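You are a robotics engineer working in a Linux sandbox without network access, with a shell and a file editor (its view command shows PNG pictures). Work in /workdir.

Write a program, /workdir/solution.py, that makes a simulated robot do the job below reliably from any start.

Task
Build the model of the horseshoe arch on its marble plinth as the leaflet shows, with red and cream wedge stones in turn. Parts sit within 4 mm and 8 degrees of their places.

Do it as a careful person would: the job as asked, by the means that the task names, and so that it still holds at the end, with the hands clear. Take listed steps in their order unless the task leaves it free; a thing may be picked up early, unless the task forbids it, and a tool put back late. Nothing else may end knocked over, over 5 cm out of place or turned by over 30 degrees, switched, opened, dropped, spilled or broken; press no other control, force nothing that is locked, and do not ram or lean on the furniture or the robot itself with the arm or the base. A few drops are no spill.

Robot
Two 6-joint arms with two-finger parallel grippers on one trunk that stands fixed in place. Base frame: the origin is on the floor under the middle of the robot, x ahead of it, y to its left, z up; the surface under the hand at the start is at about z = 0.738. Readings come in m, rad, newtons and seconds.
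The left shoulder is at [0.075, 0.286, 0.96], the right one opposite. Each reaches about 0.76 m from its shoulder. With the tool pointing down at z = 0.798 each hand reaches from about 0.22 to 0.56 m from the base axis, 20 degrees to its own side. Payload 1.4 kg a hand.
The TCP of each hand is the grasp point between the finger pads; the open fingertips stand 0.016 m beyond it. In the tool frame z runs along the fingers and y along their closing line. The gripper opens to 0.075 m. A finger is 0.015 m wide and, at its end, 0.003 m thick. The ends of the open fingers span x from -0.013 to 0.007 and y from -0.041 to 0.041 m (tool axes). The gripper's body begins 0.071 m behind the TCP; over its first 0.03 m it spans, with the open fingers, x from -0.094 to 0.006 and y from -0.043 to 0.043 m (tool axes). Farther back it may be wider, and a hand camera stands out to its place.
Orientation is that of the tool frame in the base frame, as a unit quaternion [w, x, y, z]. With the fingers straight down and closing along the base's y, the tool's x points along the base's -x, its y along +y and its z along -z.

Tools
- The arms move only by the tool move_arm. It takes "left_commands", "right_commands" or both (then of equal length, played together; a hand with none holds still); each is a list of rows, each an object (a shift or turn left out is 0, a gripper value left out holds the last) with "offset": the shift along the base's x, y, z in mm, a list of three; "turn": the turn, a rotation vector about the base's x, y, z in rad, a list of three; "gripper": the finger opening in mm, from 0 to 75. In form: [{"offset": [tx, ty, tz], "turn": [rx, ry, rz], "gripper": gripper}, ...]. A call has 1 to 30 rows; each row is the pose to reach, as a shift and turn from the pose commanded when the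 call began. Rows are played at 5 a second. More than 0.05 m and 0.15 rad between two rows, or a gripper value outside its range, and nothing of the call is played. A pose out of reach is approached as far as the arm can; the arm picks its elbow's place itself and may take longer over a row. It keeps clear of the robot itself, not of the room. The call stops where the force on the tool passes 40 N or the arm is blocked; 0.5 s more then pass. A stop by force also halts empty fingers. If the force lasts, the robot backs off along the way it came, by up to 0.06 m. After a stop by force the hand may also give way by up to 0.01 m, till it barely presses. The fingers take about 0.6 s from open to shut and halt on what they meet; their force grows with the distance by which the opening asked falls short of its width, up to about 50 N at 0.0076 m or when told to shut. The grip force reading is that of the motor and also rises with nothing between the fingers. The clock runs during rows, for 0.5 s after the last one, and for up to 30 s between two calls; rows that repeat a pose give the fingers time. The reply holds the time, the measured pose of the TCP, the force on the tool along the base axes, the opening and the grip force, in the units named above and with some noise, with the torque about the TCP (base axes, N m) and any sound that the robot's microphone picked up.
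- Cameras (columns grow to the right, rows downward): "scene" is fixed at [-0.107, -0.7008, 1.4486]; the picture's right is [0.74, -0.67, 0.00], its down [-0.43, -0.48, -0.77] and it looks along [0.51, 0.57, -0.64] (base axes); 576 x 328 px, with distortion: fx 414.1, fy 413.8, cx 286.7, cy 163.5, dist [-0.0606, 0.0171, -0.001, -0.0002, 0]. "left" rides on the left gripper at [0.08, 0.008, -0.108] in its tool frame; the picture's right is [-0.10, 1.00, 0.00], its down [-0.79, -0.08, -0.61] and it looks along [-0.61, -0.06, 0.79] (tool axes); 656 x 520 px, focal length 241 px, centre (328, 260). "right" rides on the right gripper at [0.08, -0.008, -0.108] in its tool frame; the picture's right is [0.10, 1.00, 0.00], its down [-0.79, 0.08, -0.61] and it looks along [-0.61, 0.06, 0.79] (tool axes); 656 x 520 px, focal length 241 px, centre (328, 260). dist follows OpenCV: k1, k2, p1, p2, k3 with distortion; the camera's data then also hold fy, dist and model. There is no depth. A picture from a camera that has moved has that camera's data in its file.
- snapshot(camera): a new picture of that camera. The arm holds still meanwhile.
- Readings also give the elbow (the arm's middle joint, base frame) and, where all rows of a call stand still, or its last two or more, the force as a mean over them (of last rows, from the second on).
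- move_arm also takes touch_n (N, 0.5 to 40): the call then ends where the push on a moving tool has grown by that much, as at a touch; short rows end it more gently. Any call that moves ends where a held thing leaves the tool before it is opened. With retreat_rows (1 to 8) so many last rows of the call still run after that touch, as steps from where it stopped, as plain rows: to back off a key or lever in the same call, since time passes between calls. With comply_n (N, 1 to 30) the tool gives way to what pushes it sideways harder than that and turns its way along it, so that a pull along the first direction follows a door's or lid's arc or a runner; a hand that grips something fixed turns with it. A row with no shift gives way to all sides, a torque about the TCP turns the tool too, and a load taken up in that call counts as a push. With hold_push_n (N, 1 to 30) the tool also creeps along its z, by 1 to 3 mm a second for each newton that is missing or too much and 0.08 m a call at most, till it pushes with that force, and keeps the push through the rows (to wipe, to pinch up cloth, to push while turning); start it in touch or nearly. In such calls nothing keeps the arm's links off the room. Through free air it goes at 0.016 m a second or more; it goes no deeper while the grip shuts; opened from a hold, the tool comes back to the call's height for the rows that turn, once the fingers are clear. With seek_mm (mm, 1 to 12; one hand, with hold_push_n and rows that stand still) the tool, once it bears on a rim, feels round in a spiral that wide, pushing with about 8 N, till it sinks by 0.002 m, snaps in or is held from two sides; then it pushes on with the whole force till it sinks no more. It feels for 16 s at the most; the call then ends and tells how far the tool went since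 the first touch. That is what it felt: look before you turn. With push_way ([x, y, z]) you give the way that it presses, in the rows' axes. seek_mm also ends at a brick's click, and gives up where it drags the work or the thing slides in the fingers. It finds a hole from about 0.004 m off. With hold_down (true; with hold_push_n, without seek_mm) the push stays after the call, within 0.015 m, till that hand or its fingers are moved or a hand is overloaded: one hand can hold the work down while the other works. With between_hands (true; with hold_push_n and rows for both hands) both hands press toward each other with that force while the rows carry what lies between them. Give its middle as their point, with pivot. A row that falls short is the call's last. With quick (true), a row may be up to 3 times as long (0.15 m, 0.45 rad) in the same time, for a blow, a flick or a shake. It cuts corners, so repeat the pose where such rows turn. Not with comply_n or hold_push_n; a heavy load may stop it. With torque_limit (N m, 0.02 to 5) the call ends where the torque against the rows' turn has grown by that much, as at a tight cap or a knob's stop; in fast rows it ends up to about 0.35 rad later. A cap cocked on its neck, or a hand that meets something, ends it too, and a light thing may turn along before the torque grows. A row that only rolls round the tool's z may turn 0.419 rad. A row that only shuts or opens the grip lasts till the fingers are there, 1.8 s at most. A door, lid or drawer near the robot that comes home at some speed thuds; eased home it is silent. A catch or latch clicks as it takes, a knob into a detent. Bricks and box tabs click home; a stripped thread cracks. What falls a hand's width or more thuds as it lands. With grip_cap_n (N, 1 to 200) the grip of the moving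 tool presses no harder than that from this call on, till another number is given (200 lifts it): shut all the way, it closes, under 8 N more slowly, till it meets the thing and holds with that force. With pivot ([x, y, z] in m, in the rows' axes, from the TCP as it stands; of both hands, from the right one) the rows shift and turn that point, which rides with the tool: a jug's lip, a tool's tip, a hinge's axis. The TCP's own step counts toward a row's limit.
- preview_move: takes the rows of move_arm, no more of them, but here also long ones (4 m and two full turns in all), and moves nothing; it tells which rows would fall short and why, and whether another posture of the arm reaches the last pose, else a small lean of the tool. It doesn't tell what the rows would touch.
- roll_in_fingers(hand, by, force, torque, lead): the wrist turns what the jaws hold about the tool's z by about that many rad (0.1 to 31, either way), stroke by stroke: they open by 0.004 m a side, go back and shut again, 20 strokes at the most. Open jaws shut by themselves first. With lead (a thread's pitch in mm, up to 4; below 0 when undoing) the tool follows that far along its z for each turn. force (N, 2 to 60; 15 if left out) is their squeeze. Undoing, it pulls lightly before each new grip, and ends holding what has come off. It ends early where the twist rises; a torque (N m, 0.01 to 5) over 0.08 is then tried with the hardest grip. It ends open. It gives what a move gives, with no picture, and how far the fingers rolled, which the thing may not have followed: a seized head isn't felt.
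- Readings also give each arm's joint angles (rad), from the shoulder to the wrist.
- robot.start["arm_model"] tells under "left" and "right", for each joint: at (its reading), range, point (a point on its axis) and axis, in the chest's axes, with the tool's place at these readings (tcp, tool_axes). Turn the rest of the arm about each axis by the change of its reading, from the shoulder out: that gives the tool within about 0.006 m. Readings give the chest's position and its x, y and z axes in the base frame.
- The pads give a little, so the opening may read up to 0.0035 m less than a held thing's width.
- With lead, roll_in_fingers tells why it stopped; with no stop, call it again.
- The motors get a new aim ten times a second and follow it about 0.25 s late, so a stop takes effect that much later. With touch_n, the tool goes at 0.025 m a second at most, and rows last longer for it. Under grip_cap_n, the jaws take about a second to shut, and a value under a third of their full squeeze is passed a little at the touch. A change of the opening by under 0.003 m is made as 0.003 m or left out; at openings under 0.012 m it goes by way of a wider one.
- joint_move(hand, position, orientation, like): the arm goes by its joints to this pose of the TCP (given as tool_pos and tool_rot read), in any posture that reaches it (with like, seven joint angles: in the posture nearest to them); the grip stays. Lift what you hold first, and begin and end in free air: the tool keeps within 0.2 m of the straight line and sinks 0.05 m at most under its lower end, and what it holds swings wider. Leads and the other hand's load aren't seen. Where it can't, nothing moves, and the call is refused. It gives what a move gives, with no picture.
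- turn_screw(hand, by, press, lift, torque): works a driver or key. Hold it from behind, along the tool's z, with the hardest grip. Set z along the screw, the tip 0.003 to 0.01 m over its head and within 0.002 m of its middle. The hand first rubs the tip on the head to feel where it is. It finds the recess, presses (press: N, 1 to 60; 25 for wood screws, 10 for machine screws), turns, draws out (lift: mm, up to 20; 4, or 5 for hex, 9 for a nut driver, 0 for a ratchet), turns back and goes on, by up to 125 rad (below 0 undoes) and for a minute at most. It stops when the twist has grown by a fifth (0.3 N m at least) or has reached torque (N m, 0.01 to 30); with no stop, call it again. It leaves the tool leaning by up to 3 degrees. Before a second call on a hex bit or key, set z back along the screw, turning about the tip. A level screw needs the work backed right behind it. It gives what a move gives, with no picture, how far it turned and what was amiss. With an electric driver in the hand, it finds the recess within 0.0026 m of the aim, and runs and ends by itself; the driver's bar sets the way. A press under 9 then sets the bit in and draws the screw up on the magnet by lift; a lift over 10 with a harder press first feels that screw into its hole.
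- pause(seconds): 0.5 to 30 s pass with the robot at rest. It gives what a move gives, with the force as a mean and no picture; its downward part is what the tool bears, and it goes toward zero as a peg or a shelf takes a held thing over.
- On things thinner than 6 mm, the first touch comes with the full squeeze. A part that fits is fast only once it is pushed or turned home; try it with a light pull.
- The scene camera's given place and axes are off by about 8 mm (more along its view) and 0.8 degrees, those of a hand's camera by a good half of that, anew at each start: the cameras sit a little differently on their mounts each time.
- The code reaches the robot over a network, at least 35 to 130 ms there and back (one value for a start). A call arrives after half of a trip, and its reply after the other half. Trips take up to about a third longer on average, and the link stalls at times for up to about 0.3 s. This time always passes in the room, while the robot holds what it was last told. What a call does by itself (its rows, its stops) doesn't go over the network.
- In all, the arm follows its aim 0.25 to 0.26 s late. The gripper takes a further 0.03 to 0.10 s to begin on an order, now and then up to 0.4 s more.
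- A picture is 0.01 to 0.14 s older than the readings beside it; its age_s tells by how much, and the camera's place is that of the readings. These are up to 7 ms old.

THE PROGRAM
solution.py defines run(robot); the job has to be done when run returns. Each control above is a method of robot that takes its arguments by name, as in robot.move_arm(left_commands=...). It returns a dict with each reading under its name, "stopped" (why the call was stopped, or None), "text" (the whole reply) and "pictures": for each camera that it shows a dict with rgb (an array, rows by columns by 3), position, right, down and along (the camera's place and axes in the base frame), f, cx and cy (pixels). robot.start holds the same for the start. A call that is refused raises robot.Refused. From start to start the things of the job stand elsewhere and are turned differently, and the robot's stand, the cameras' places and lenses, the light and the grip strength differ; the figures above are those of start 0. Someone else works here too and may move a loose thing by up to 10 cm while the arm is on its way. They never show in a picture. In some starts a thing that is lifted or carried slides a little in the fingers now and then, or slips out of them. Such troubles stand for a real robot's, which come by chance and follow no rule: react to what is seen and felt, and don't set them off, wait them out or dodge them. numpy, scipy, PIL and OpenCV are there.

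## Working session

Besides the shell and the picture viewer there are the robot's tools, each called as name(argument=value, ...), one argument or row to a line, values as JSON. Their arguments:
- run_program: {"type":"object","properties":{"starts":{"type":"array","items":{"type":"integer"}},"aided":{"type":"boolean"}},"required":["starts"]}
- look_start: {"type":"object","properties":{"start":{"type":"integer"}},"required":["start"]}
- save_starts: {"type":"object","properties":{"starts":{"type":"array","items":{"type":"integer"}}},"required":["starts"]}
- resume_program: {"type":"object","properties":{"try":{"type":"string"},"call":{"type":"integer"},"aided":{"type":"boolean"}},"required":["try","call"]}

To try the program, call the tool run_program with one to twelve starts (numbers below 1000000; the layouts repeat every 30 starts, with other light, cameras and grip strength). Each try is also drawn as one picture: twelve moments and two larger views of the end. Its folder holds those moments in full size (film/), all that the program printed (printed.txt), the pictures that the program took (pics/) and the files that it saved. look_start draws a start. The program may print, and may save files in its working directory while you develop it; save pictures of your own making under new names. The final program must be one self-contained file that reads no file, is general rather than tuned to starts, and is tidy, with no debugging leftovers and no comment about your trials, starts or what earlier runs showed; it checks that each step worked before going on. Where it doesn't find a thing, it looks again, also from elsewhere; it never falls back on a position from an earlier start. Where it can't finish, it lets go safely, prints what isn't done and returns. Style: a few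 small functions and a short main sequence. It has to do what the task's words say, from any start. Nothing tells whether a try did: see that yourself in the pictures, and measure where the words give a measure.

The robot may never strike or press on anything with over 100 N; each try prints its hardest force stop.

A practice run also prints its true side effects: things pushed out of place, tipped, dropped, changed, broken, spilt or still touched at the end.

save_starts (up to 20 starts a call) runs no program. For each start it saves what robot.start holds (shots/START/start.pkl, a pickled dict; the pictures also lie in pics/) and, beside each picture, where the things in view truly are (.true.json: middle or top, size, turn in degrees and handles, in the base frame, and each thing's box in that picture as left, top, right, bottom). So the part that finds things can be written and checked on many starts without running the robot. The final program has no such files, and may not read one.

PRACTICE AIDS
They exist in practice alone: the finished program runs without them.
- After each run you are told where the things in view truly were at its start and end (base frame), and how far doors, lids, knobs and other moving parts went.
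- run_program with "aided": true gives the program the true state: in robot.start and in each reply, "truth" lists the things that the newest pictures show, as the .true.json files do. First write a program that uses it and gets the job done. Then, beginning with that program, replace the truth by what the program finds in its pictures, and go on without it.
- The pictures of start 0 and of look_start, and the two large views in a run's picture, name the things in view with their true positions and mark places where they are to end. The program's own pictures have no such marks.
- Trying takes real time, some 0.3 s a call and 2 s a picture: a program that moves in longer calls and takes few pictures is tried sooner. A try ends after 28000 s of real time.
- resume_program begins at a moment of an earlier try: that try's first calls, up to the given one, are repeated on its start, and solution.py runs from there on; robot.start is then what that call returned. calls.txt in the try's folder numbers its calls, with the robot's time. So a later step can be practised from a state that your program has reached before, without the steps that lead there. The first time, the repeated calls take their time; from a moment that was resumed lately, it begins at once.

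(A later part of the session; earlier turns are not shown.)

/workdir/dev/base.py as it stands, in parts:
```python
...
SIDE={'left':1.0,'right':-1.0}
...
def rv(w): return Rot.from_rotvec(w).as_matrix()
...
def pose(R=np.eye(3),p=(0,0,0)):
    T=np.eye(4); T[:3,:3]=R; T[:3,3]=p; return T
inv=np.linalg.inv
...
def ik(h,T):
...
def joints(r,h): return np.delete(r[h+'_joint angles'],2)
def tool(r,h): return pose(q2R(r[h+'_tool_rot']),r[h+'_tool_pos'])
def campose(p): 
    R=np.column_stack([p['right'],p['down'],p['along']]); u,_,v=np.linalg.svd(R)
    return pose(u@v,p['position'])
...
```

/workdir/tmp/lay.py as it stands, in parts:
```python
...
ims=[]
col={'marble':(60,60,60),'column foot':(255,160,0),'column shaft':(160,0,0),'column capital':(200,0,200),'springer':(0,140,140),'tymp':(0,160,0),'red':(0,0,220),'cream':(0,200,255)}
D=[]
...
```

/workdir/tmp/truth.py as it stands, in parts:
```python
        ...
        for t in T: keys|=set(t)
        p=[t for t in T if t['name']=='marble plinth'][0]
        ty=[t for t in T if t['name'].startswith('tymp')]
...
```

```bash
cd /workdir
python3 - <<'E'
import sys; sys.path[:0]=['dev','tmp']
from base import *
np.set_printoptions(precision=1,suppress=True,linewidth=200,formatter={'float':lambda x:f'{x:5.1f}'})
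C=pickle.load(open('runs/007_start9/ctl.pkl','rb'))
A=C[0][2]; q0=ik('right',A)[0]
for h,tag,T,r,t in C[:17]+C[30:]:
    print(f'{tag:6}',(np.array(r['right_tool_pos'])-A[:3,3])*1000,'q',' '.join(f'{x:3.0f}' for x in (joints(r,h)-q0)*1000),' q-cmd',' '.join(f'{x:3.0f}' for x in (joints(r,h)-ik(h,T)[0])*1000),np.array(r['right_force']))
for s in (4,9,12):
    L=pickle.load(open(f'runs/007_start{s}/log.pkl','rb'))
    for h in SIDE:
        E=np.array([ (joints(l['read'],h)-ik(h,l['cmd'][h])[0])*1000 for l in L if l['hand']==h]); print(s,h,E.mean(0),E.std(0),np.abs(E).max(0))
E
```

```text
arr    [  0.1  -2.2  -1.0] q  -5   2   1   4  -2   2  q-cmd  -5   2   1   4  -2   2 [ -6.2  -3.6  -3.7]
hold   [  0.1  -2.1  -0.5] q  -5  -0   1   4  -4   2  q-cmd  -5  -0   1   4  -4   2 [ -2.6  -0.3  -0.5]
hold   [  0.1  -2.1  -0.5] q  -5  -0   1   4  -4   2  q-cmd  -5  -0   1   4  -4   2 [ -2.1  -0.4  -0.5]
hold   [  0.1  -2.1  -0.5] q  -5  -0   1   4  -4   2  q-cmd  -5  -0   1   4  -4   2 [ -1.5   0.1  -1.3]
0 1    [  0.2  -2.2  -0.8] q  -7   2   1   4  -4   2  q-cmd  -5  -2   5   3  -3   3 [ -2.4  -1.3  -1.8]
0 2    [  1.8  -1.1   0.4] q  -7   5  -8   4  -4   2  q-cmd  -4  -2   0   2  -3   4 [ -1.5  -0.3  -0.7]
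0 3    [  2.9  -0.6   0.2] q  -7   9 -13   4  -4   2  q-cmd  -3  -2  -0   1  -2   5 [ -3.1  -1.3  -1.8]
0 4    [  4.3  -0.0   1.0] q  -7  14 -19   4  -4   2  q-cmd  -2  -0  -2   0  -1   6 [ -1.1  -0.9  -1.8]
0 5    [  4.3   0.1   0.6] q  -7  14 -19   4  -4   2  q-cmd  -1  -4   2  -0  -1   7 [ -2.1  -1.1  -0.9]
0 4    [  4.2   0.1   0.7] q  -7  14 -19   4  -4   2  q-cmd  -2  -0  -2   0  -1   6 [ -0.7   0.4   0.1]
0 3    [  3.7   0.8   0.1] q  -5  14 -17   4  -4   2  q-cmd  -1   3  -4   1  -2   5 [  2.1   0.9   1.7]
0 2    [  3.8   0.7   0.1] q  -5  14 -19   4  -4   2  q-cmd  -2   7 -11   2  -3   4 [  0.3   0.1   0.3]
0 1    [  2.0   0.3  -1.0] q  -3  10 -10   4  -2   2  q-cmd  -1   6  -6   3  -1   3 [  6.0   2.7   1.9]
0 0    [  2.1   0.2  -1.3] q  -3  12 -10   4  -4   2  q-cmd  -3  12 -10   4  -4   2 [  3.0   0.5   0.8]
0 -1   [ -0.1   0.1  -1.8] q  -1   5  -1   4  -4   2  q-cmd  -2   8  -5   4  -4   1 [  2.0   1.1   1.1]
0 -2   [ -1.2  -0.5  -1.1] q  -1  -0   2   4  -4   2  q-cmd  -3   7  -7   5  -5  -0 [  2.7   0.7   1.5]
0 0    [ -1.0  -0.7  -1.3] q  -1  -0   2   4  -4   2  q-cmd  -1  -0   2   4  -4   2 [ -1.0  -0.7  -1.3]
2 1    [  0.6   0.5  -0.4] q  -1   5  -6   4  -2   3  q-cmd  -1   5  -2  -0  -2   3 [  1.3   0.4   0.9]
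2 2    [ -0.4   0.8   0.0] q   0   5  -8  10  -2   3  q-cmd   0   4   0   2  -2   3 [ -3.5  -1.7  -4.5]
2 3    [ -0.8   0.4   0.0] q   0   5  -8  10  -2   3  q-cmd   0   4   5  -2  -2   3 [  0.2  -0.1  -1.4]
2 4    [ -0.0   0.3   2.3] q  -1   5 -19  18  -2   3  q-cmd  -1   4  -2   1  -2   3 [ -5.1  -3.5  -3.5]
2 5    [ -1.0  -0.1   2.6] q  -1   5 -17  20  -2   3  q-cmd  -1   4   4  -1  -2   3 [  0.1   0.4  -0.4]
2 4    [ -0.7  -0.4   2.4] q  -1   5 -17  20  -2   3  q-cmd  -1   4  -0   3  -2   3 [ -1.2  -0.3  -1.6]
2 3    [ -0.7  -0.0   2.3] q  -1   5 -17  18  -2   3  q-cmd  -1   4  -4   6  -2   3 [  1.9   0.3   0.2]
2 2    [ -0.1  -0.0   0.9] q  -1   5 -12  13  -2   3  q-cmd  -1   4  -4   5  -2   3 [  1.1   1.4   1.2]
2 1    [ -0.2   0.2   0.4] q   0   5 -10  11  -2   3  q-cmd   0   5  -6   7  -2   3 [  2.2   1.0   1.6]
2 0    [ -0.0   0.1  -0.1] q  -1   5  -6   8  -2   3  q-cmd  -1   5  -6   8  -2   3 [  1.3   1.5   1.3]
2 -1   [ -0.2   0.2  -1.4] q   0   5  -1   3  -2   3  q-cmd   0   5  -5   7  -2   3 [  1.1   1.2   1.0]
2 -2   [ -0.0   0.2  -1.9] q  -1   5   1  -1  -2   3  q-cmd  -1   5  -7   7  -2   3 [  2.2   1.2   3.3]
2 0    [ -0.5   0.4  -1.9] q   0   5   1   1  -2   3  q-cmd   0   5   1   1  -2   3 [  0.8  -0.3  -0.6]
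j 0    [ -0.5   0.4  -1.9] q   0   5   1   1  -2   3  q-cmd   0   5   1   1  -2   3 [ -0.2  -0.2  -1.0]
j 3    [ -0.4   0.5  -1.9] q   0   5   1   1  -2   3  q-cmd  -3   2   4  -2  -5   0 [ -1.1  -0.8  -1.7]
j 6    [ -0.5   1.3  -0.9] q   5   7  -5   6   5   3  q-cmd  -1   1   1  -0  -1  -3 [ -2.1  -2.7  -1.7]
j 9    [ -0.8   2.0  -1.0] q   7   5  -5   6   5   3  q-cmd  -2  -4   4  -3  -4  -6 [  0.1  -0.7  -0.1]
j 12   [ -1.2   1.9  -1.1] q   7   9  -8  11   5   9  q-cmd  -5  -3   4  -1  -7  -3 [ -6.8  -3.7  -3.4]
j 15   [ -1.9   3.2  -1.3] q  11  10 -12  15   7  10  q-cmd  -4  -5   3  -0  -8  -5 [ -2.1  -1.7  -0.7]
j 18   [ -2.2   3.7  -1.4] q  12  10 -12  15   7  12  q-cmd  -6  -8   6  -3 -11  -6 [ -0.7  -1.3   0.1]
j 21   [ -2.3   4.8  -1.8] q  18  19 -22  24  16  19  q-cmd  -3  -2  -1   3  -5  -2 [  5.1   2.5   3.0]
j 24   [ -2.5   5.5  -2.1] q  19  21 -22  24  17  21  q-cmd  -5  -3   2  -0  -7  -3 [ -0.8  -1.2  -1.2]
j 27   [ -2.7   6.1  -2.1] q  21  19 -22  24  17  23  q-cmd  -6  -8   5  -3 -10  -4 [  0.7  -0.6   1.3]
j 30   [ -3.6   7.2  -3.5] q  28  24 -24  29  28  31  q-cmd  -2  -6   6  -1  -2   1 [ -1.9  -1.0  -1.1]
j 27   [ -3.4   6.3  -3.4] q  26  24 -24  29  28  30  q-cmd  -1  -3   3   2   1   3 [ -2.0  -1.1  -1.9]
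j 24   [ -3.1   5.8  -3.4] q  25  24 -24  29  26  30  q-cmd   1  -0  -0   5   2   6 [ -1.4  -0.9  -1.1]
j 21   [ -2.0   6.2  -2.9] q  25  24 -24  22  26  24  q-cmd   4   3  -3   1   5   3 [  1.2   0.9   0.7]
j 18   [ -1.8   5.9  -3.2] q  23  24 -24  22  26  23  q-cmd   5   6  -6   4   8   5 [  0.1   0.0  -0.6]
j 15   [ -0.7   4.6  -3.2] q  16  21 -17  15  19  23  q-cmd   1   6  -2  -0   4   8 [  6.3   4.0   3.1]
j 12   [ -0.3   3.7  -2.4] q  14  19 -19  15  19  21  q-cmd   2   7  -7   3   7   9 [  1.1   1.3   1.9]
j 9    [ -0.1   3.1  -2.4] q  12  19 -19  15  17  19  q-cmd   3  10 -10   6   8  10 [  2.1   1.5   0.5]
j 6    [ -0.6   1.6  -1.9] q   5  12 -10  11   7  12  q-cmd  -1   6  -4   5   1   6 [  0.9   2.3   3.0]
j 3    [ -0.2   1.1  -1.8] q   4  12 -10  10   7  10  q-cmd   1   9  -7   7   4   7 [  0.9   1.1   0.9]
j 0    [  0.2   0.6  -1.2] q   4  10 -10  10   7   3  q-cmd   4  10 -10  10   7   3 [  2.2   0.8   1.2]
j -3   [  0.6  -0.4  -1.4] q  -3   5  -3   3  -2   3  q-cmd   0   8  -6   6   1   6 [  3.8   2.4   2.5]
j -6   [  0.9  -1.0  -1.5] q  -5   7  -3   3   0   2  q-cmd   1  13  -9   9   6   8 [  1.8   1.6  -0.7]
j -9   [  1.1  -2.2  -1.0] q  -7   2   1   1  -2  -5  q-cmd   2  11  -8  10   7   4 [  1.1   1.3  -1.5]
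j -12  [  1.4  -2.8   0.2] q -10  -7  11 -11  -7  -7  q-cmd   2   5  -1   1   5   5 [ -4.6  -1.9  -2.8]
j -15  [  1.4  -4.1   0.1] q -14  -7  11 -10  -7 -10  q-cmd   1   8  -4   5   8   5 [ -0.4   0.0  -0.7]
4 left [  0.0  -0.2   1.6   0.8  -1.2  -3.8] [  4.2   6.2   6.8   5.5   4.7   3.5] [  9.0  11.9  12.5  10.3   9.5  10.3]
4 right [  0.1  -1.9   2.8  -0.7   0.4  -1.4] [  3.0   7.0   7.9   7.5   4.7   4.7] [  6.5  16.6  20.1  15.6   8.3  12.3]
9 left [  0.1   0.1   0.4   0.0  -1.2  -2.7] [  3.5   6.2   6.6   6.1   4.9   4.6] [  7.1  10.6  13.0  12.7   8.8  13.5]
9 right [  0.6  -0.9   3.4  -2.4   1.1  -1.6] [  2.8   6.0   7.5   4.8   4.3   4.3] [  6.0  11.7  25.1  14.6   9.5   9.3]
12 left [  1.7  -0.6  -1.6   2.2  -0.5  -0.3] [  3.0   6.9   7.0   6.1   4.1   3.8] [  6.2  15.5  13.2  14.7   9.6  11.2]
12 right [  0.4  -2.3   3.5  -1.6   1.9  -1.7] [  3.6   6.9   7.3   5.6   5.5   4.0] [  6.7  12.6  20.1  10.6  10.3   9.4]
```

```bash
cd /workdir; python3 - <<'E'
import sys; sys.path[:0]=['dev','tmp']
from base import *
import cv2
L=pickle.load(open('runs/006_start0/log.pkl','rb'))
def z(i,x,y,w,h,s): 
    a=L[i]['pic']['rgb'][y:y+h,x:x+w,::-1]; a=(255*(a/255.)**0.65).astype(np.uint8)
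    return cv2.resize(a,None,fx=s,fy=s,interpolation=cv2.INTER_CUBIC)
r1=np.hstack([z(8,110,190,400,200,2),z(28,110,190,400,200,2)])
r2=np.hstack([z(10,250,180,133,133,3)[:399,:399],z(16,250,160,133,133,3),z(12,252,128,57,57,7),z(32,265,83,57,57,7)])
r2=np.pad(r2,((0,0),(0,1600-r2.shape[1]),(0,0)))
cv2.imwrite('tmp/a.png',np.vstack([r1,r2]))
print([round(L[i]['read']['right_width'],4) for i in (9,10,11,15,16,27,28)])
E
```

```text
[0.038, 0.038, 0.038, 0.0238, 0.0238, 0.03, 0.03]
```

View /workdir/tmp/a.png

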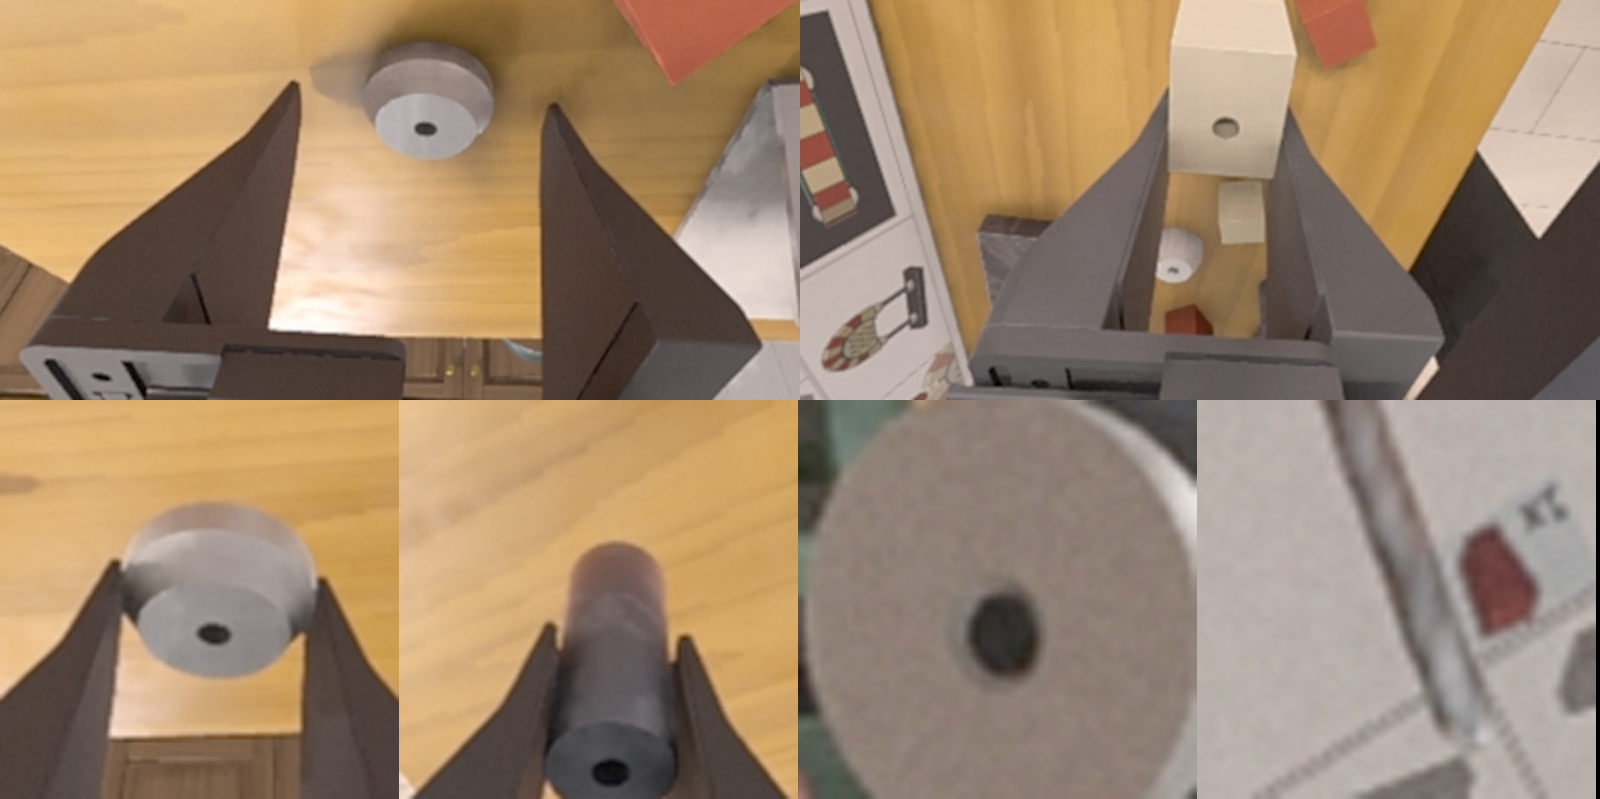

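```bash
cd /workdir; cat > dev/geo.py <<'E'
"""dev: parametric shapes for measuring dimensions"""
from base import *
import cv2
from scipy.spatial import ConvexHull
def unit(v): return v/np.maximum(np.linalg.norm(v,axis=-1,keepdims=True),1e-12)
def apply(T,p): return p@T[:3,:3].T+T[:3,3]
def circle(r,z,x=0,n=48):
    a=np.arange(n)*2*np.pi/n; return np.c_[x+r*np.cos(a),r*np.sin(a),np.full(n,z)]
def prism(profile,y0,y1): return np.array([[(x,y,z) for x,z in profile] for y in (y0,y1)])
def lathe(profile,x=0,n=48): return np.array([circle(r,z,x,n) for r,z in profile])
def loft_edges(rings):
    nxt=np.roll(rings,-1,1); axis=unit(rings[-1].mean(0)-rings[0].mean(0))
    sense=np.sign(np.cross(rings[0],nxt[0]).sum(0)@axis)
    side=sense*unit(np.cross(nxt[:-1]-rings[:-1],rings[1:]-rings[:-1]))
    cap=np.broadcast_to(axis,side[:1].shape); faces=np.concatenate([-cap,side,cap])
    return np.concatenate([np.stack([rings,nxt,faces[:-1],faces[1:]],2),np.stack([rings[:-1],rings[1:],side,np.roll(side,1,1)],2)]).reshape(-1,4,3)
def mark(ring,n):
    n=np.broadcast_to(n,ring.shape); return np.stack([ring,np.roll(ring,-1,0),n,n],1)
class Shape:
    def __init__(s,lofts,marks=(),pieces=None,counts=None,spacing=0.003):
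        e=np.concatenate([loft_edges(l) for l in lofts]+list(marks))
        s.counts=np.ceil(np.linalg.norm(e[:,1]-e[:,0],axis=1)/spacing).astype(int) if counts is None else counts
        t=np.concatenate([(np.arange(n)+.5)/n for n in s.counts])[:,None]; e=np.repeat(e,s.counts,0)
        s.p=e[:,0]*(1-t)+e[:,1]*t; s.t=unit(e[:,1]-e[:,0]); s.n=e[:,2:]
        c=(e[:,2]*e[:,3]).sum(1); s.sharp=(c<0.9)|(c>0.99999)
        s.planes=[np.unique(ConvexHull(l.reshape(-1,3)).equations.round(6),axis=0) for l in (pieces or lofts)]
        s.mid=(s.p.min(0)+s.p.max(0))/2; s.radius=np.linalg.norm(s.p-s.mid,axis=1).max()+.001
    def hides(s,eye,pts,margin):
        d=pts-eye; t=np.clip(((s.mid-eye)*d).sum(1)/(d*d).sum(1),0,1)
        near=np.linalg.norm(eye+d*t[:,None]-s.mid,axis=1)<s.radius+margin
        out=np.zeros(len(pts),bool)
        if near.any():
            for P in s.planes:
                a=P[:,:3]@eye+P[:,3]-margin; b=d[near]@P[:,:3].T+1e-12; t=-a/b
                out[near]|=np.where(b<0,t,0).max(1).clip(0)<np.where(b>0,t,1).min(1).clip(max=1)
        return out
P0=dict(f_r=19.2,f_h=9,f_t=14,hole=3,s_r=12,c_r=21,c_h=14,c_b=14,sp_l=-30.5,sp_lx=-22,sp_lz=8,sp_i=-15.5,sp_o=24.5,sp_w=15,sp_h=36,sp_c=3,
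        w_i=9.8,w_o=16.7,w_h=19.4,w_w=15,t_r=61.5,t_c=27.5,t_o=18.5,t_i=16,t_k=56,t_m=57,p_l=130,p_w=50,p_h=20,rod_x=72,rod_r=2.5,f_H=16,s_H=70,c_H=24)
def arc(r,c,n=48):
    a0=np.arcsin(c/r); a=np.linspace(-a0,np.pi+a0,n); return np.c_[r*np.cos(a),c+r*np.sin(a)]
def build(P,like=None):
    class p: pass
    for k,v in P.items(): setattr(p,k,v/1000)
    up=[0,0,1]; C=lambda k:dict(counts=like[k].counts) if like else {}
    S={}
    S['column foot']=Shape([lathe([(p.f_r,0),(p.f_r,p.f_h),(p.f_t,p.f_H)])],[mark(circle(p.hole,p.f_H,n=16)*[1.02,1.02,1],up)],**C('column foot'))
    S['column shaft']=Shape([lathe([(p.s_r,0),(p.s_r,p.s_H)])],[mark(circle(p.hole,p.s_H,n=16)*[1.02,1.02,1],up)],**C('column shaft'))
    S['column capital']=Shape([lathe([(p.c_b,0),(p.c_r,p.c_h),(p.c_r,p.c_H)])],[mark(circle(p.hole,p.c_H,n=16)*[1.02,1.02,1],up)],**C('column capital'))
    curve=[(p.sp_i+(p.sp_lx-p.sp_i)*u*u,p.sp_h+(p.sp_lz-p.sp_h)*u) for u in np.linspace(0,1,5)]
    prof=np.array([(p.sp_o,0),(p.sp_o,p.sp_h)]+curve+[(p.sp_l,p.sp_lz),(p.sp_l,0)])+[p.sp_c,0]
    S['springer block']=Shape([prism(prof,-p.sp_w,p.sp_w)],[mark(circle(p.hole*1.02,p.sp_h,p.sp_c,n=16),up)],[prism(prof[i],-p.sp_w,p.sp_w) for i in ([0,1,2,4],[0,4,6],[0,6,7,8])],**C('springer block'))
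    w=np.array([(-p.w_i,-p.w_h),(p.w_i,-p.w_h),(p.w_o,p.w_h),(-p.w_o,p.w_h)]); W=prism(w,-p.w_w,p.w_w)
    W=W@rv([0,np.pi/2-np.arctan2(p.w_o-p.w_i,2*p.w_h),0]).T; W[...,2]-=W[...,2].min()
    S['red wedge stone']=S['cream wedge stone']=Shape([W],**C('red wedge stone'))
    S['tympanum panel']=Shape([prism(arc(p.t_r,p.t_c),-p.t_o,-p.t_i),prism(arc(p.t_r,p.t_c),p.t_i,p.t_o),prism(arc(p.t_k,p.t_c),-p.t_i,p.t_i)],
        [mark(prism(arc(p.t_m,p.t_c),s*p.t_o,0)[0],[0,s,0])[:-1] for s in (1,-1)],**C('tympanum panel'))
    S['marble plinth']=Shape([prism([(-p.p_l,0),(p.p_l,0),(p.p_l,p.p_h),(-p.p_l,p.p_h)],-p.p_w,p.p_w)]+[lathe([(p.rod_r,p.p_h),(p.rod_r,0.156),(0.001,.16)],s*p.rod_x,16) for s in (1,-1)],spacing=0.005,**C('marble plinth'))
    return S
FING=np.array([(.008,.017),(-.004,.017),(-.04,-.03),(-.094,-.062),(-.094,-.075),(.012,-.075)])
def gripper(width):
    L=[]
    for s in (1,-1):
        a=prism(FING,s*width/2,s*width/2); a[1,:,1]+=s*np.array([.003,.003,.016,.02,.02,.026]); L.append(a)
    L.append(prism([(-.094,-.066),(-.094,-.2),(.012,-.2),(.012,-.066)],-.065,.065))
    return Shape(L,spacing=.02)
F=240.9; CC=np.array([327.5,259.5])
def proj(pc,f=F): return pc[...,:2]/pc[...,2:]*f+CC
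def visible(shape,T,cam,others):
    eye=apply(inv(T),cam[:3,3]); f=np.einsum('ijk,ik->ij',shape.n,unit(eye-shape.p))
    sil=f[:,0]*f[:,1]<0
    i=np.flatnonzero(sil|(shape.sharp&(f.min(1)>0.12)))
    pc=apply(inv(cam)@T,shape.p[i]); uv=proj(pc)
    i=i[(pc[:,2]>0.03)&(np.abs(uv-CC)<CC-6).all(1)]
    if len(i): i=i[~shape.hides(eye,shape.p[i],-0.0004)]
    for S,U in others:
        if len(i): 
            V=inv(U); i=i[~S.hides(apply(V,cam[:3,3]),apply(V@T,shape.p[i]),0.003)]
    return i,sil[i]
MIX=np.array([[.3,.59,.11],[.8,-.8,0],[.4,.4,-.8]],np.float32)
def grads(rgb):
    im=cv2.GaussianBlur(rgb.astype(np.float32)@MIX.T,(0,0),0.6)
    return im,cv2.Sobel(im,-1,1,0)/8,cv2.Sobel(im,-1,0,1)/8
def sample(im,uv): 
    uv=uv.astype(np.float32); return cv2.remap(im,uv[...,0],uv[...,1],cv2.INTER_CUBIC)
def normals(pc,tc):
    d=unit(tc[:,:2]*pc[:,2:]-pc[:,:2]*tc[:,2:]); return np.c_[-d[:,1],d[:,0]]
def strength(G,uv,n,steps):
    at=uv[:,None]+n[:,None]*steps[:,None]
    g=sample(G[1],at)*n[:,None,:1]+sample(G[2],at)*n[:,None,1:]
    return np.linalg.norm(g,axis=2),g
def find(G,uv,n,sigma):
    R=np.ceil(2.5*sigma+1); steps=np.arange(-R,R+.1,.5); s,g=strength(G,uv,n,steps)
    a,b,c=s[:,:-2],s[:,1:-1],s[:,2:]
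    off=steps[1:-1]+.25*(c-a)/np.maximum(2*b-a-c,1e-6)
    score=np.where((b>=a)&(b>c),b/(b+8)*np.exp(-.5*(off/sigma)**2),0)
    k=score.argmax(1); r=np.arange(len(k))
    return off[r,k]*(score[r,k]>0),b[r,k]*(score[r,k]>0),g[r,k+1]
def draw(rgb,uvs,scale=2):
    im=cv2.resize(rgb[:,:,::-1],None,fx=scale,fy=scale,interpolation=cv2.INTER_CUBIC)
    for uv in uvs:
        for u in np.round((uv+.5)*scale-.5).astype(int):
            if 0<=u[0]<im.shape[1] and 0<=u[1]<im.shape[0]: cv2.circle(im,tuple(map(int,u)),0 if scale<2 else 1,(0,255,0),-1)
    return im
def step(d): return pose(rv(d[3:]),d[:3])
def diff(A,B): 
    E=inv(A)@B; return np.r_[E[:3,3],Rot.from_matrix(E[:3,:3]).as_rotvec()]
E
cat > dev/fitcams.py <<'E'
"""dev: true camera poses from known part places"""
import sys; sys.path[:0]=['/workdir/dev']
from geo import *
def things(L):
    T={}
    for l in L:
        for t in l['truth']: T.setdefault((t['name'],round(t['centre'][0]*500),round(t['centre'][1]*500)),t)
    z0=[t for t in T.values() if t['name'][0]=='m'][0]['foot_top_z'][0]
    return [[t['name'],pose(rv([0,0,np.radians(t['yaw'])]),[*t['centre'][:2],z0])] for t in T.values()]
def gather(S,objs,cam,l):
    g=(gripper(l['read'][l['hand']+'_width']),cam@inv(campose(l['pic']))@tool(l['read'],l['hand']))
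    return [visible(S[k],T,cam,[g]+[(S[k2],U) for k2,U in objs if U is not T and np.linalg.norm(U[:3,3]-T[:3,3])<.3]) for k,T in objs]
def cloud(S,objs,V):
    return np.concatenate([apply(T,S[k].p[i]) for (k,T),(i,_) in zip(objs,V)]),np.concatenate([S[k].t[i]@T[:3,:3].T for (k,T),(i,_) in zip(objs,V)])
def refine(G,P,Tn,cam,cam0,sigmas):
    W=np.diag([1/.02**2]*3+[1/.1**2]*3)
    for sg in sigmas:
        pc=apply(inv(cam),P); n=normals(pc,Tn@cam[:3,:3]); off,s,_=find(G,proj(pc),n,sg)
        g=np.c_[n,-(n*pc[:,:2]).sum(1)/pc[:,2]]*F/pc[:,2:]; J=-np.c_[g,np.cross(pc,g)]; d=np.zeros(6)
        for _ in range(3):
            w=s/(s+8)/(1+((off-J@d)/(sg*.5))**2)**2/sg**2
            d=np.linalg.solve(J.T*w@J+W,J.T@(w*off)+W@diff(cam,cam0))
        cam=cam@step(d)
    return cam,np.mean(s/(s+8)*np.exp(-.5*((off-J@d)/.6)**2))
def locate(S,objs,l,guess=None):
    cam0=campose(l['pic']); G=grads(l['pic']['rgb']); P,Tn=cloud(S,objs,gather(S,objs,cam0,l))
    if len(P)<100: return cam0,0
    k=max(1,len(P)//300); p,t=P[::k],Tn[::k]
    B=[cv2.GaussianBlur(g,(0,0),2) for g in G]; H=[]
    for a in np.arange(-.14,.141,.014):
        for b in np.arange(-.14,.141,.014):
            for c in (-.06,-.03,0,.03,.06): H.append((a,b,c))
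    H=np.array(H); Rs=cam0[:3,:3]@Rot.from_rotvec(H).as_matrix()
    pc=(p-cam0[:3,3])@Rs; n=normals(apply(inv(cam0),p),t@cam0[:3,:3]); uv=proj(pc)
    s=np.linalg.norm(sample(B[1],uv)*n[:,:1]+sample(B[2],uv)*n[:,1:],axis=2); sc=(s/(s+5)).mean(1)
    starts=[cam0@step(np.r_[0,0,0,H[i]]) for i in np.argsort(-sc)[:8]]+([cam0@guess] if guess is not None else [])
    cam=max((refine(G,p,t,c,cam0,[6,6,4,4,3,3,2,2,1.5,1]) for c in starts),key=lambda x:x[1])[0]
    P,Tn=cloud(S,objs,gather(S,objs,cam,l))
    return refine(G,P,Tn,cam,cam0,[3,2,2,1.5,1,1])
def flips(S,objs,L):
    for o in objs:
        if 'wedge' not in o[0] and 'spr' not in o[0]: continue
        sc=[]
        for T in (o[1],o[1]@pose(rv([0,0,np.pi]))):
            v=[]
            for l in L[::2]:
                if l['q']<.2: continue
                i,_=visible(S[o[0]],T,l['cam'],[])
                if len(i):
                    pc=apply(inv(l['cam'])@T,S[o[0]].p[i]); off,s,_=find(grads(l['pic']['rgb']),proj(pc),normals(pc,S[o[0]].t[i]@T[:3,:3].T@l['cam'][:3,:3]),1); v+=list(s/(s+8)*np.exp(-off**2))
            sc.append((np.mean(v),T))
        print(o[0][:3],round(sc[0][0],2),round(sc[1][0],2),end='; '); o[1]=max(sc,key=lambda x:x[0])[1]
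if __name__=='__main__':
    S=build(pickle.load(open('/workdir/tmp/P.pkl','rb')) if os.path.exists('/workdir/tmp/P.pkl') else P0)
    for run in sys.argv[1:]:
        L=pickle.load(open(run+'/log.pkl','rb')); objs=things(L); guess={}
        for l in L:
            l['cam'],l['q']=locate(S,objs,l,guess.get(l['hand']))
            if l['q']>.25: guess[l['hand']]=inv(campose(l['pic']))@l['cam']
        flips(S,objs,L); print(); print(np.round([l['q'] for l in L],2))
        pickle.dump((L,objs),open(run+'/fit.pkl','wb'))
E
export OMP_NUM_THREADS=1; time python3 dev/fitcams.py runs/005_start0 runs/007_start9; python3 - <<'E'
import sys; sys.path[:0]=['dev','tmp']
from fitcams import *
S=build(P0); L,objs=pickle.load(open('runs/005_start0/fit.pkl','rb'))
ims=[draw(L[i]['pic']['rgb'],[proj(apply(inv(L[i]['cam']),cloud(S,objs,gather(S,objs,L[i]['cam'],L[i]))[0]))],2)[:640] for i in (46,56)]
cv2.imwrite('tmp/a.png',np.vstack(ims))
E
```

```text
spr 0.39 0.22; spr 0.43 0.25; red 0.23 0.37; cre 0.42 0.22; red 0.18 0.32; cre 0.47 0.24; red 0.37 0.2; cre 0.2 0.4; red 0.42 0.2; 
[0.54 0.47 0.51 0.45 0.46 0.46 0.53 0.48 0.5  0.5  0.56 0.52 0.47 0.47 0.51 0.47 0.46 0.4  0.39 0.45 0.45 0.43 0.49 0.45 0.42 0.56 0.53 0.5  0.47 0.44 0.55 0.51 0.47 0.57 0.49 0.46 0.44 0.4  0.37
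 0.43 0.46 0.42 0.49 0.48 0.48 0.42 0.4  0.53 0.53 0.5  0.52 0.47 0.52 0.55 0.51 0.49 0.5  0.49 0.49 0.5  0.5  0.44 0.48 0.46 0.45 0.44 0.41 0.41 0.38 0.5  0.44 0.37 0.48 0.44 0.42 0.43 0.39 0.46
 0.37 0.34 0.44 0.41 0.38 0.46 0.41 0.16 0.41 0.37 0.35 0.45 0.43 0.42 0.37 0.35 0.49 0.43 0.44 0.6  0.56]
spr 0.54 0.29; spr 0.5 0.26; red 0.26 0.44; cre 0.59 0.32; red 0.28 0.4; cre 0.57 0.28; red 0.41 0.26; cre 0.25 0.55; 
[0.5  0.43 0.5  0.47 0.58 0.59 0.58 0.56 0.44 0.45 0.43 0.43 0.42 0.44 0.42 0.5  0.47 0.47 0.47 0.49 0.53 0.59 0.52 0.5  0.47 0.43 0.44 0.43 0.48 0.49 0.46 0.41 0.51 0.49 0.5  0.48 0.48 0.49 0.5
 0.4  0.45 0.44 0.46 0.43]
real	0m49.866s
user	0m46.734s
sys	0m2.389s
```

View /workdir/tmp/a.png

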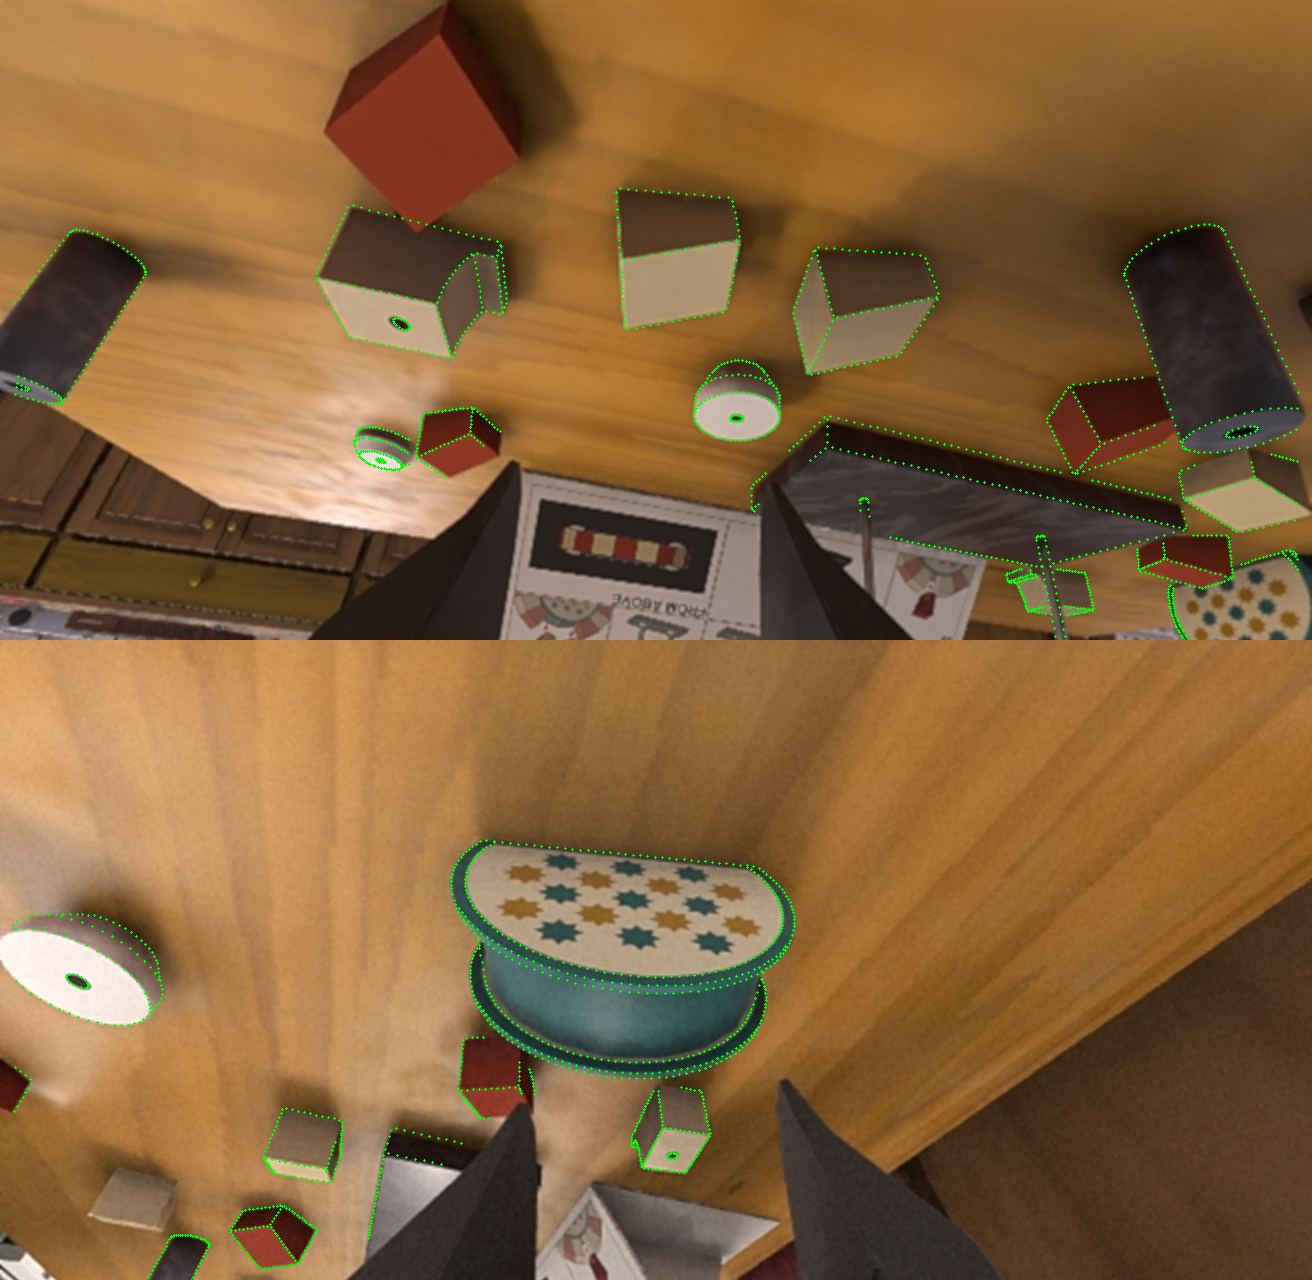

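```bash
cd /workdir; cat > dev/ba.py <<'E'
import sys; sys.path[:0]=['/workdir/dev']
from fitcams import *
def ba(run,P,free=True,its=(1.5,1.2,1,1,.8,.8)):
    L,objs=pickle.load(open(run+'/fit.pkl','rb')); L=[l for l in L if l['q']>.25]; keys=list(P); prior=[T.copy() for _,T in objs]
    nP=len(keys); nO=len(objs); X=np.zeros(8)  # per hand: focal, k1, bright bias, outward bias
    Gs=[grads(l['pic']['rgb'])[1:] for l in L]
    for it,sg in enumerate(its):
        S=build(P); dS=[build({**P,k:P[k]+.05},S) for k in keys]
        dP={k:np.stack([(d[k].p-S[k].p)/.05 for d in dS],1) for k in S}
        N=nP+3*nO+8; H=np.zeros((N,N)); b=np.zeros(N); back=[]; res=[]
        for l,G in zip(L,Gs):
            cam=l['cam']; h=4*(l['hand']=='right'); Js=[];Jc=[];r=[];w=[]
            for o,((k,T),(i,sil)) in enumerate(zip(objs,gather(S,objs,cam,l))):
                if not len(i): continue
                M=inv(cam)@T; p=S[k].p[i]; pc=apply(M,p); n=normals(pc,S[k].t[i]@M[:3,:3].T); xy=pc[:,:2]/pc[:,2:]; r2=(xy**2).sum(1)
                uv=proj(pc,F+X[h])+xy*r2[:,None]*X[h+1]; off,s,gr=find((0,*G),uv,n,sg)
                g=np.c_[n,-(n*pc[:,:2]).sum(1)/pc[:,2]]*F/pc[:,2:]; go=g@M[:3,:3]
                J=np.zeros((len(i),N)); J[:,:nP]=np.einsum('ikj,ij->ik',dP[k][i],go); J[:,nP+3*o:nP+3*o+3]=np.c_[go[:,:2],np.cross(p,go)[:,2]]
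                out=np.sign((S[k].n[i].sum(1)*go).sum(1))*sil
                J[:,N-8+h:N-4+h]=np.c_[(xy*n).sum(1),(xy*n).sum(1)*r2,gr[:,0]/(s+1e-3),out]
                e=off-J[:,N-6+h]*X[h+2]-out*X[h+3]
                Js.append(J); Jc.append(-np.c_[g,np.cross(pc,g)]); r.append(e); w.append(s/(s+8)/(1+(e/(sg*.7))**2)**2/.5**2*np.minimum(1,.2/pc[:,2])**2); res+=list(e[s>8])
            J,Jc,r,w=map(np.concatenate,(Js,Jc,r,w)); A=inv(Jc.T*w@Jc+np.eye(6)*100); B=Jc.T*w@J; c=Jc.T@(w*r)
            H+=J.T*w@J-B.T@A@B; b+=J.T@(w*r)-B.T@A@c; back.append((A,B,c)); l['cov']=A
        D=np.r_[np.full(nP,.3 if free else 1e9),np.tile([1/.0001**2]*2+[1/.003**2],nO),np.ones(8)]
        b[nP:N-8]+=D[nP:N-8]*np.concatenate([diff(T,U)[[0,1,5]] for (_,T),U in zip(objs,prior)])
        d=np.linalg.solve(H+np.diag(D),b); P={k:P[k]+x for k,x in zip(keys,d)}; X+=d[-8:]
        for o,ob in enumerate(objs): x=d[nP+3*o:]; ob[1]=ob[1]@step(np.r_[x[:2],0,0,0,x[2]])
        for l,(A,B,c) in zip(L,back): l['cam']=l['cam']@step(A@(c-B@d))
    print(run,'mad',np.median(np.abs(res)).round(3),X); print(' '.join(f'{k}={v:.2f}' for k,v in P.items()))
    pickle.dump((L,objs),open(run+'/fit.pkl','wb')); return P
if __name__=='__main__':
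    P=P0
    for i,run in enumerate(sys.argv[1:]):
        Q=ba(run,P)
        if i==0: P=Q; pickle.dump(P,open('/workdir/tmp/P.pkl','wb'))
E
export OMP_NUM_THREADS=1; python3 dev/fitcams.py runs/007_start4 runs/007_start12 >/dev/null; time python3 dev/ba.py runs/005_start0 runs/007_start9 runs/007_start4 runs/007_start12
```

```text
runs/005_start0 mad 0.151 [-0.1767 -0.1033 -0.1646 -0.0006  0.045   0.0383 -0.1791  0.0372]
f_r=19.54 f_h=7.61 f_t=14.48 hole=3.28 s_r=11.69 c_r=20.67 c_h=12.85 c_b=13.74 sp_l=-32.02 sp_lx=-23.94 sp_lz=8.02 sp_i=-16.39 sp_o=22.84 sp_w=14.94 sp_h=35.75 sp_c=4.04 w_i=9.42 w_o=16.25 w_h=19.38 w_w=14.89 t_r=61.45 t_c=27.37 t_o=18.41 t_i=15.85 t_k=56.63 t_m=56.65 p_l=129.55 p_w=49.24 p_h=20.90 rod_x=71.81 rod_r=2.94 f_H=15.84 s_H=69.87 c_H=23.80
runs/007_start9 mad 0.159 [ 0.2012  0.0772 -0.1628 -0.0984 -0.0657  0.0954 -0.112  -0.0992]
f_r=19.61 f_h=7.58 f_t=14.49 hole=3.15 s_r=11.70 c_r=20.75 c_h=12.61 c_b=13.59 sp_l=-32.04 sp_lx=-24.11 sp_lz=7.81 sp_i=-16.45 sp_o=22.96 sp_w=15.00 sp_h=35.59 sp_c=4.56 w_i=9.37 w_o=16.20 w_h=19.52 w_w=14.97 t_r=61.23 t_c=27.57 t_o=18.50 t_i=15.64 t_k=56.81 t_m=56.59 p_l=129.67 p_w=49.35 p_h=20.61 rod_x=72.07 rod_r=3.06 f_H=15.92 s_H=69.58 c_H=23.74
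runs/007_start4 mad 0.169 [ 0.2466  0.023  -0.1416 -0.1233  0.0081  0.0217 -0.1683 -0.1424]
f_r=19.68 f_h=7.54 f_t=14.61 hole=3.15 s_r=11.88 c_r=20.84 c_h=12.14 c_b=14.22 sp_l=-32.06 sp_lx=-24.04 sp_lz=7.99 sp_i=-16.54 sp_o=23.07 sp_w=15.07 sp_h=35.59 sp_c=4.13 w_i=9.32 w_o=16.32 w_h=19.57 w_w=15.02 t_r=61.83 t_c=27.12 t_o=18.38 t_i=16.04 t_k=57.02 t_m=56.86 p_l=129.74 p_w=49.26 p_h=20.66 rod_x=71.99 rod_r=3.08 f_H=15.95 s_H=69.59 c_H=23.35Traceback (most recent call last):
  File "/workdir/dev/fitcams.py", line 58, in <module>
    l['cam'],l['q']=locate(S,objs,l,guess.get(l['hand']))
                    ~~~~~~^^^^^^^^^^^^^^^^^^^^^^^^^^^^^^^
  File "/workdir/dev/fitcams.py", line 26, in locate
    cam0=campose(l['pic']); G=grads(l['pic']['rgb']); P,Tn=cloud(S,objs,gather(S,objs,cam0,l))
                                                                        ~~~~~~^^^^^^^^^^^^^^^
  File "/workdir/dev/fitcams.py", line 12, in gather
    return [visible(S[k],T,cam,[g]+[(S[k2],U) for k2,U in objs if U is not T and np.linalg.norm(U[:3,3]-T[:3,3])<.3]) for k,T in objs]
                                     ~^^^^
KeyError: 'arch leaflet'
Traceback (most recent call last):
  File "/workdir/dev/ba.py", line 35, in <module>
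    Q=ba(run,P)
  File "/workdir/dev/ba.py", line 4, in ba
    L,objs=pickle.load(open(run+'/fit.pkl','rb')); L=[l for l in L if l['q']>.25]; keys=list(P); prior=[T.copy() for _,T in objs]
                       ~~~~^^^^^^^^^^^^^^^^^^^^^
FileNotFoundError: [Errno 2] No such file or directory: 'runs/007_start12/fit.pkl'

real	0m28.669s
user	0m27.272s
sys	0m1.022s
```

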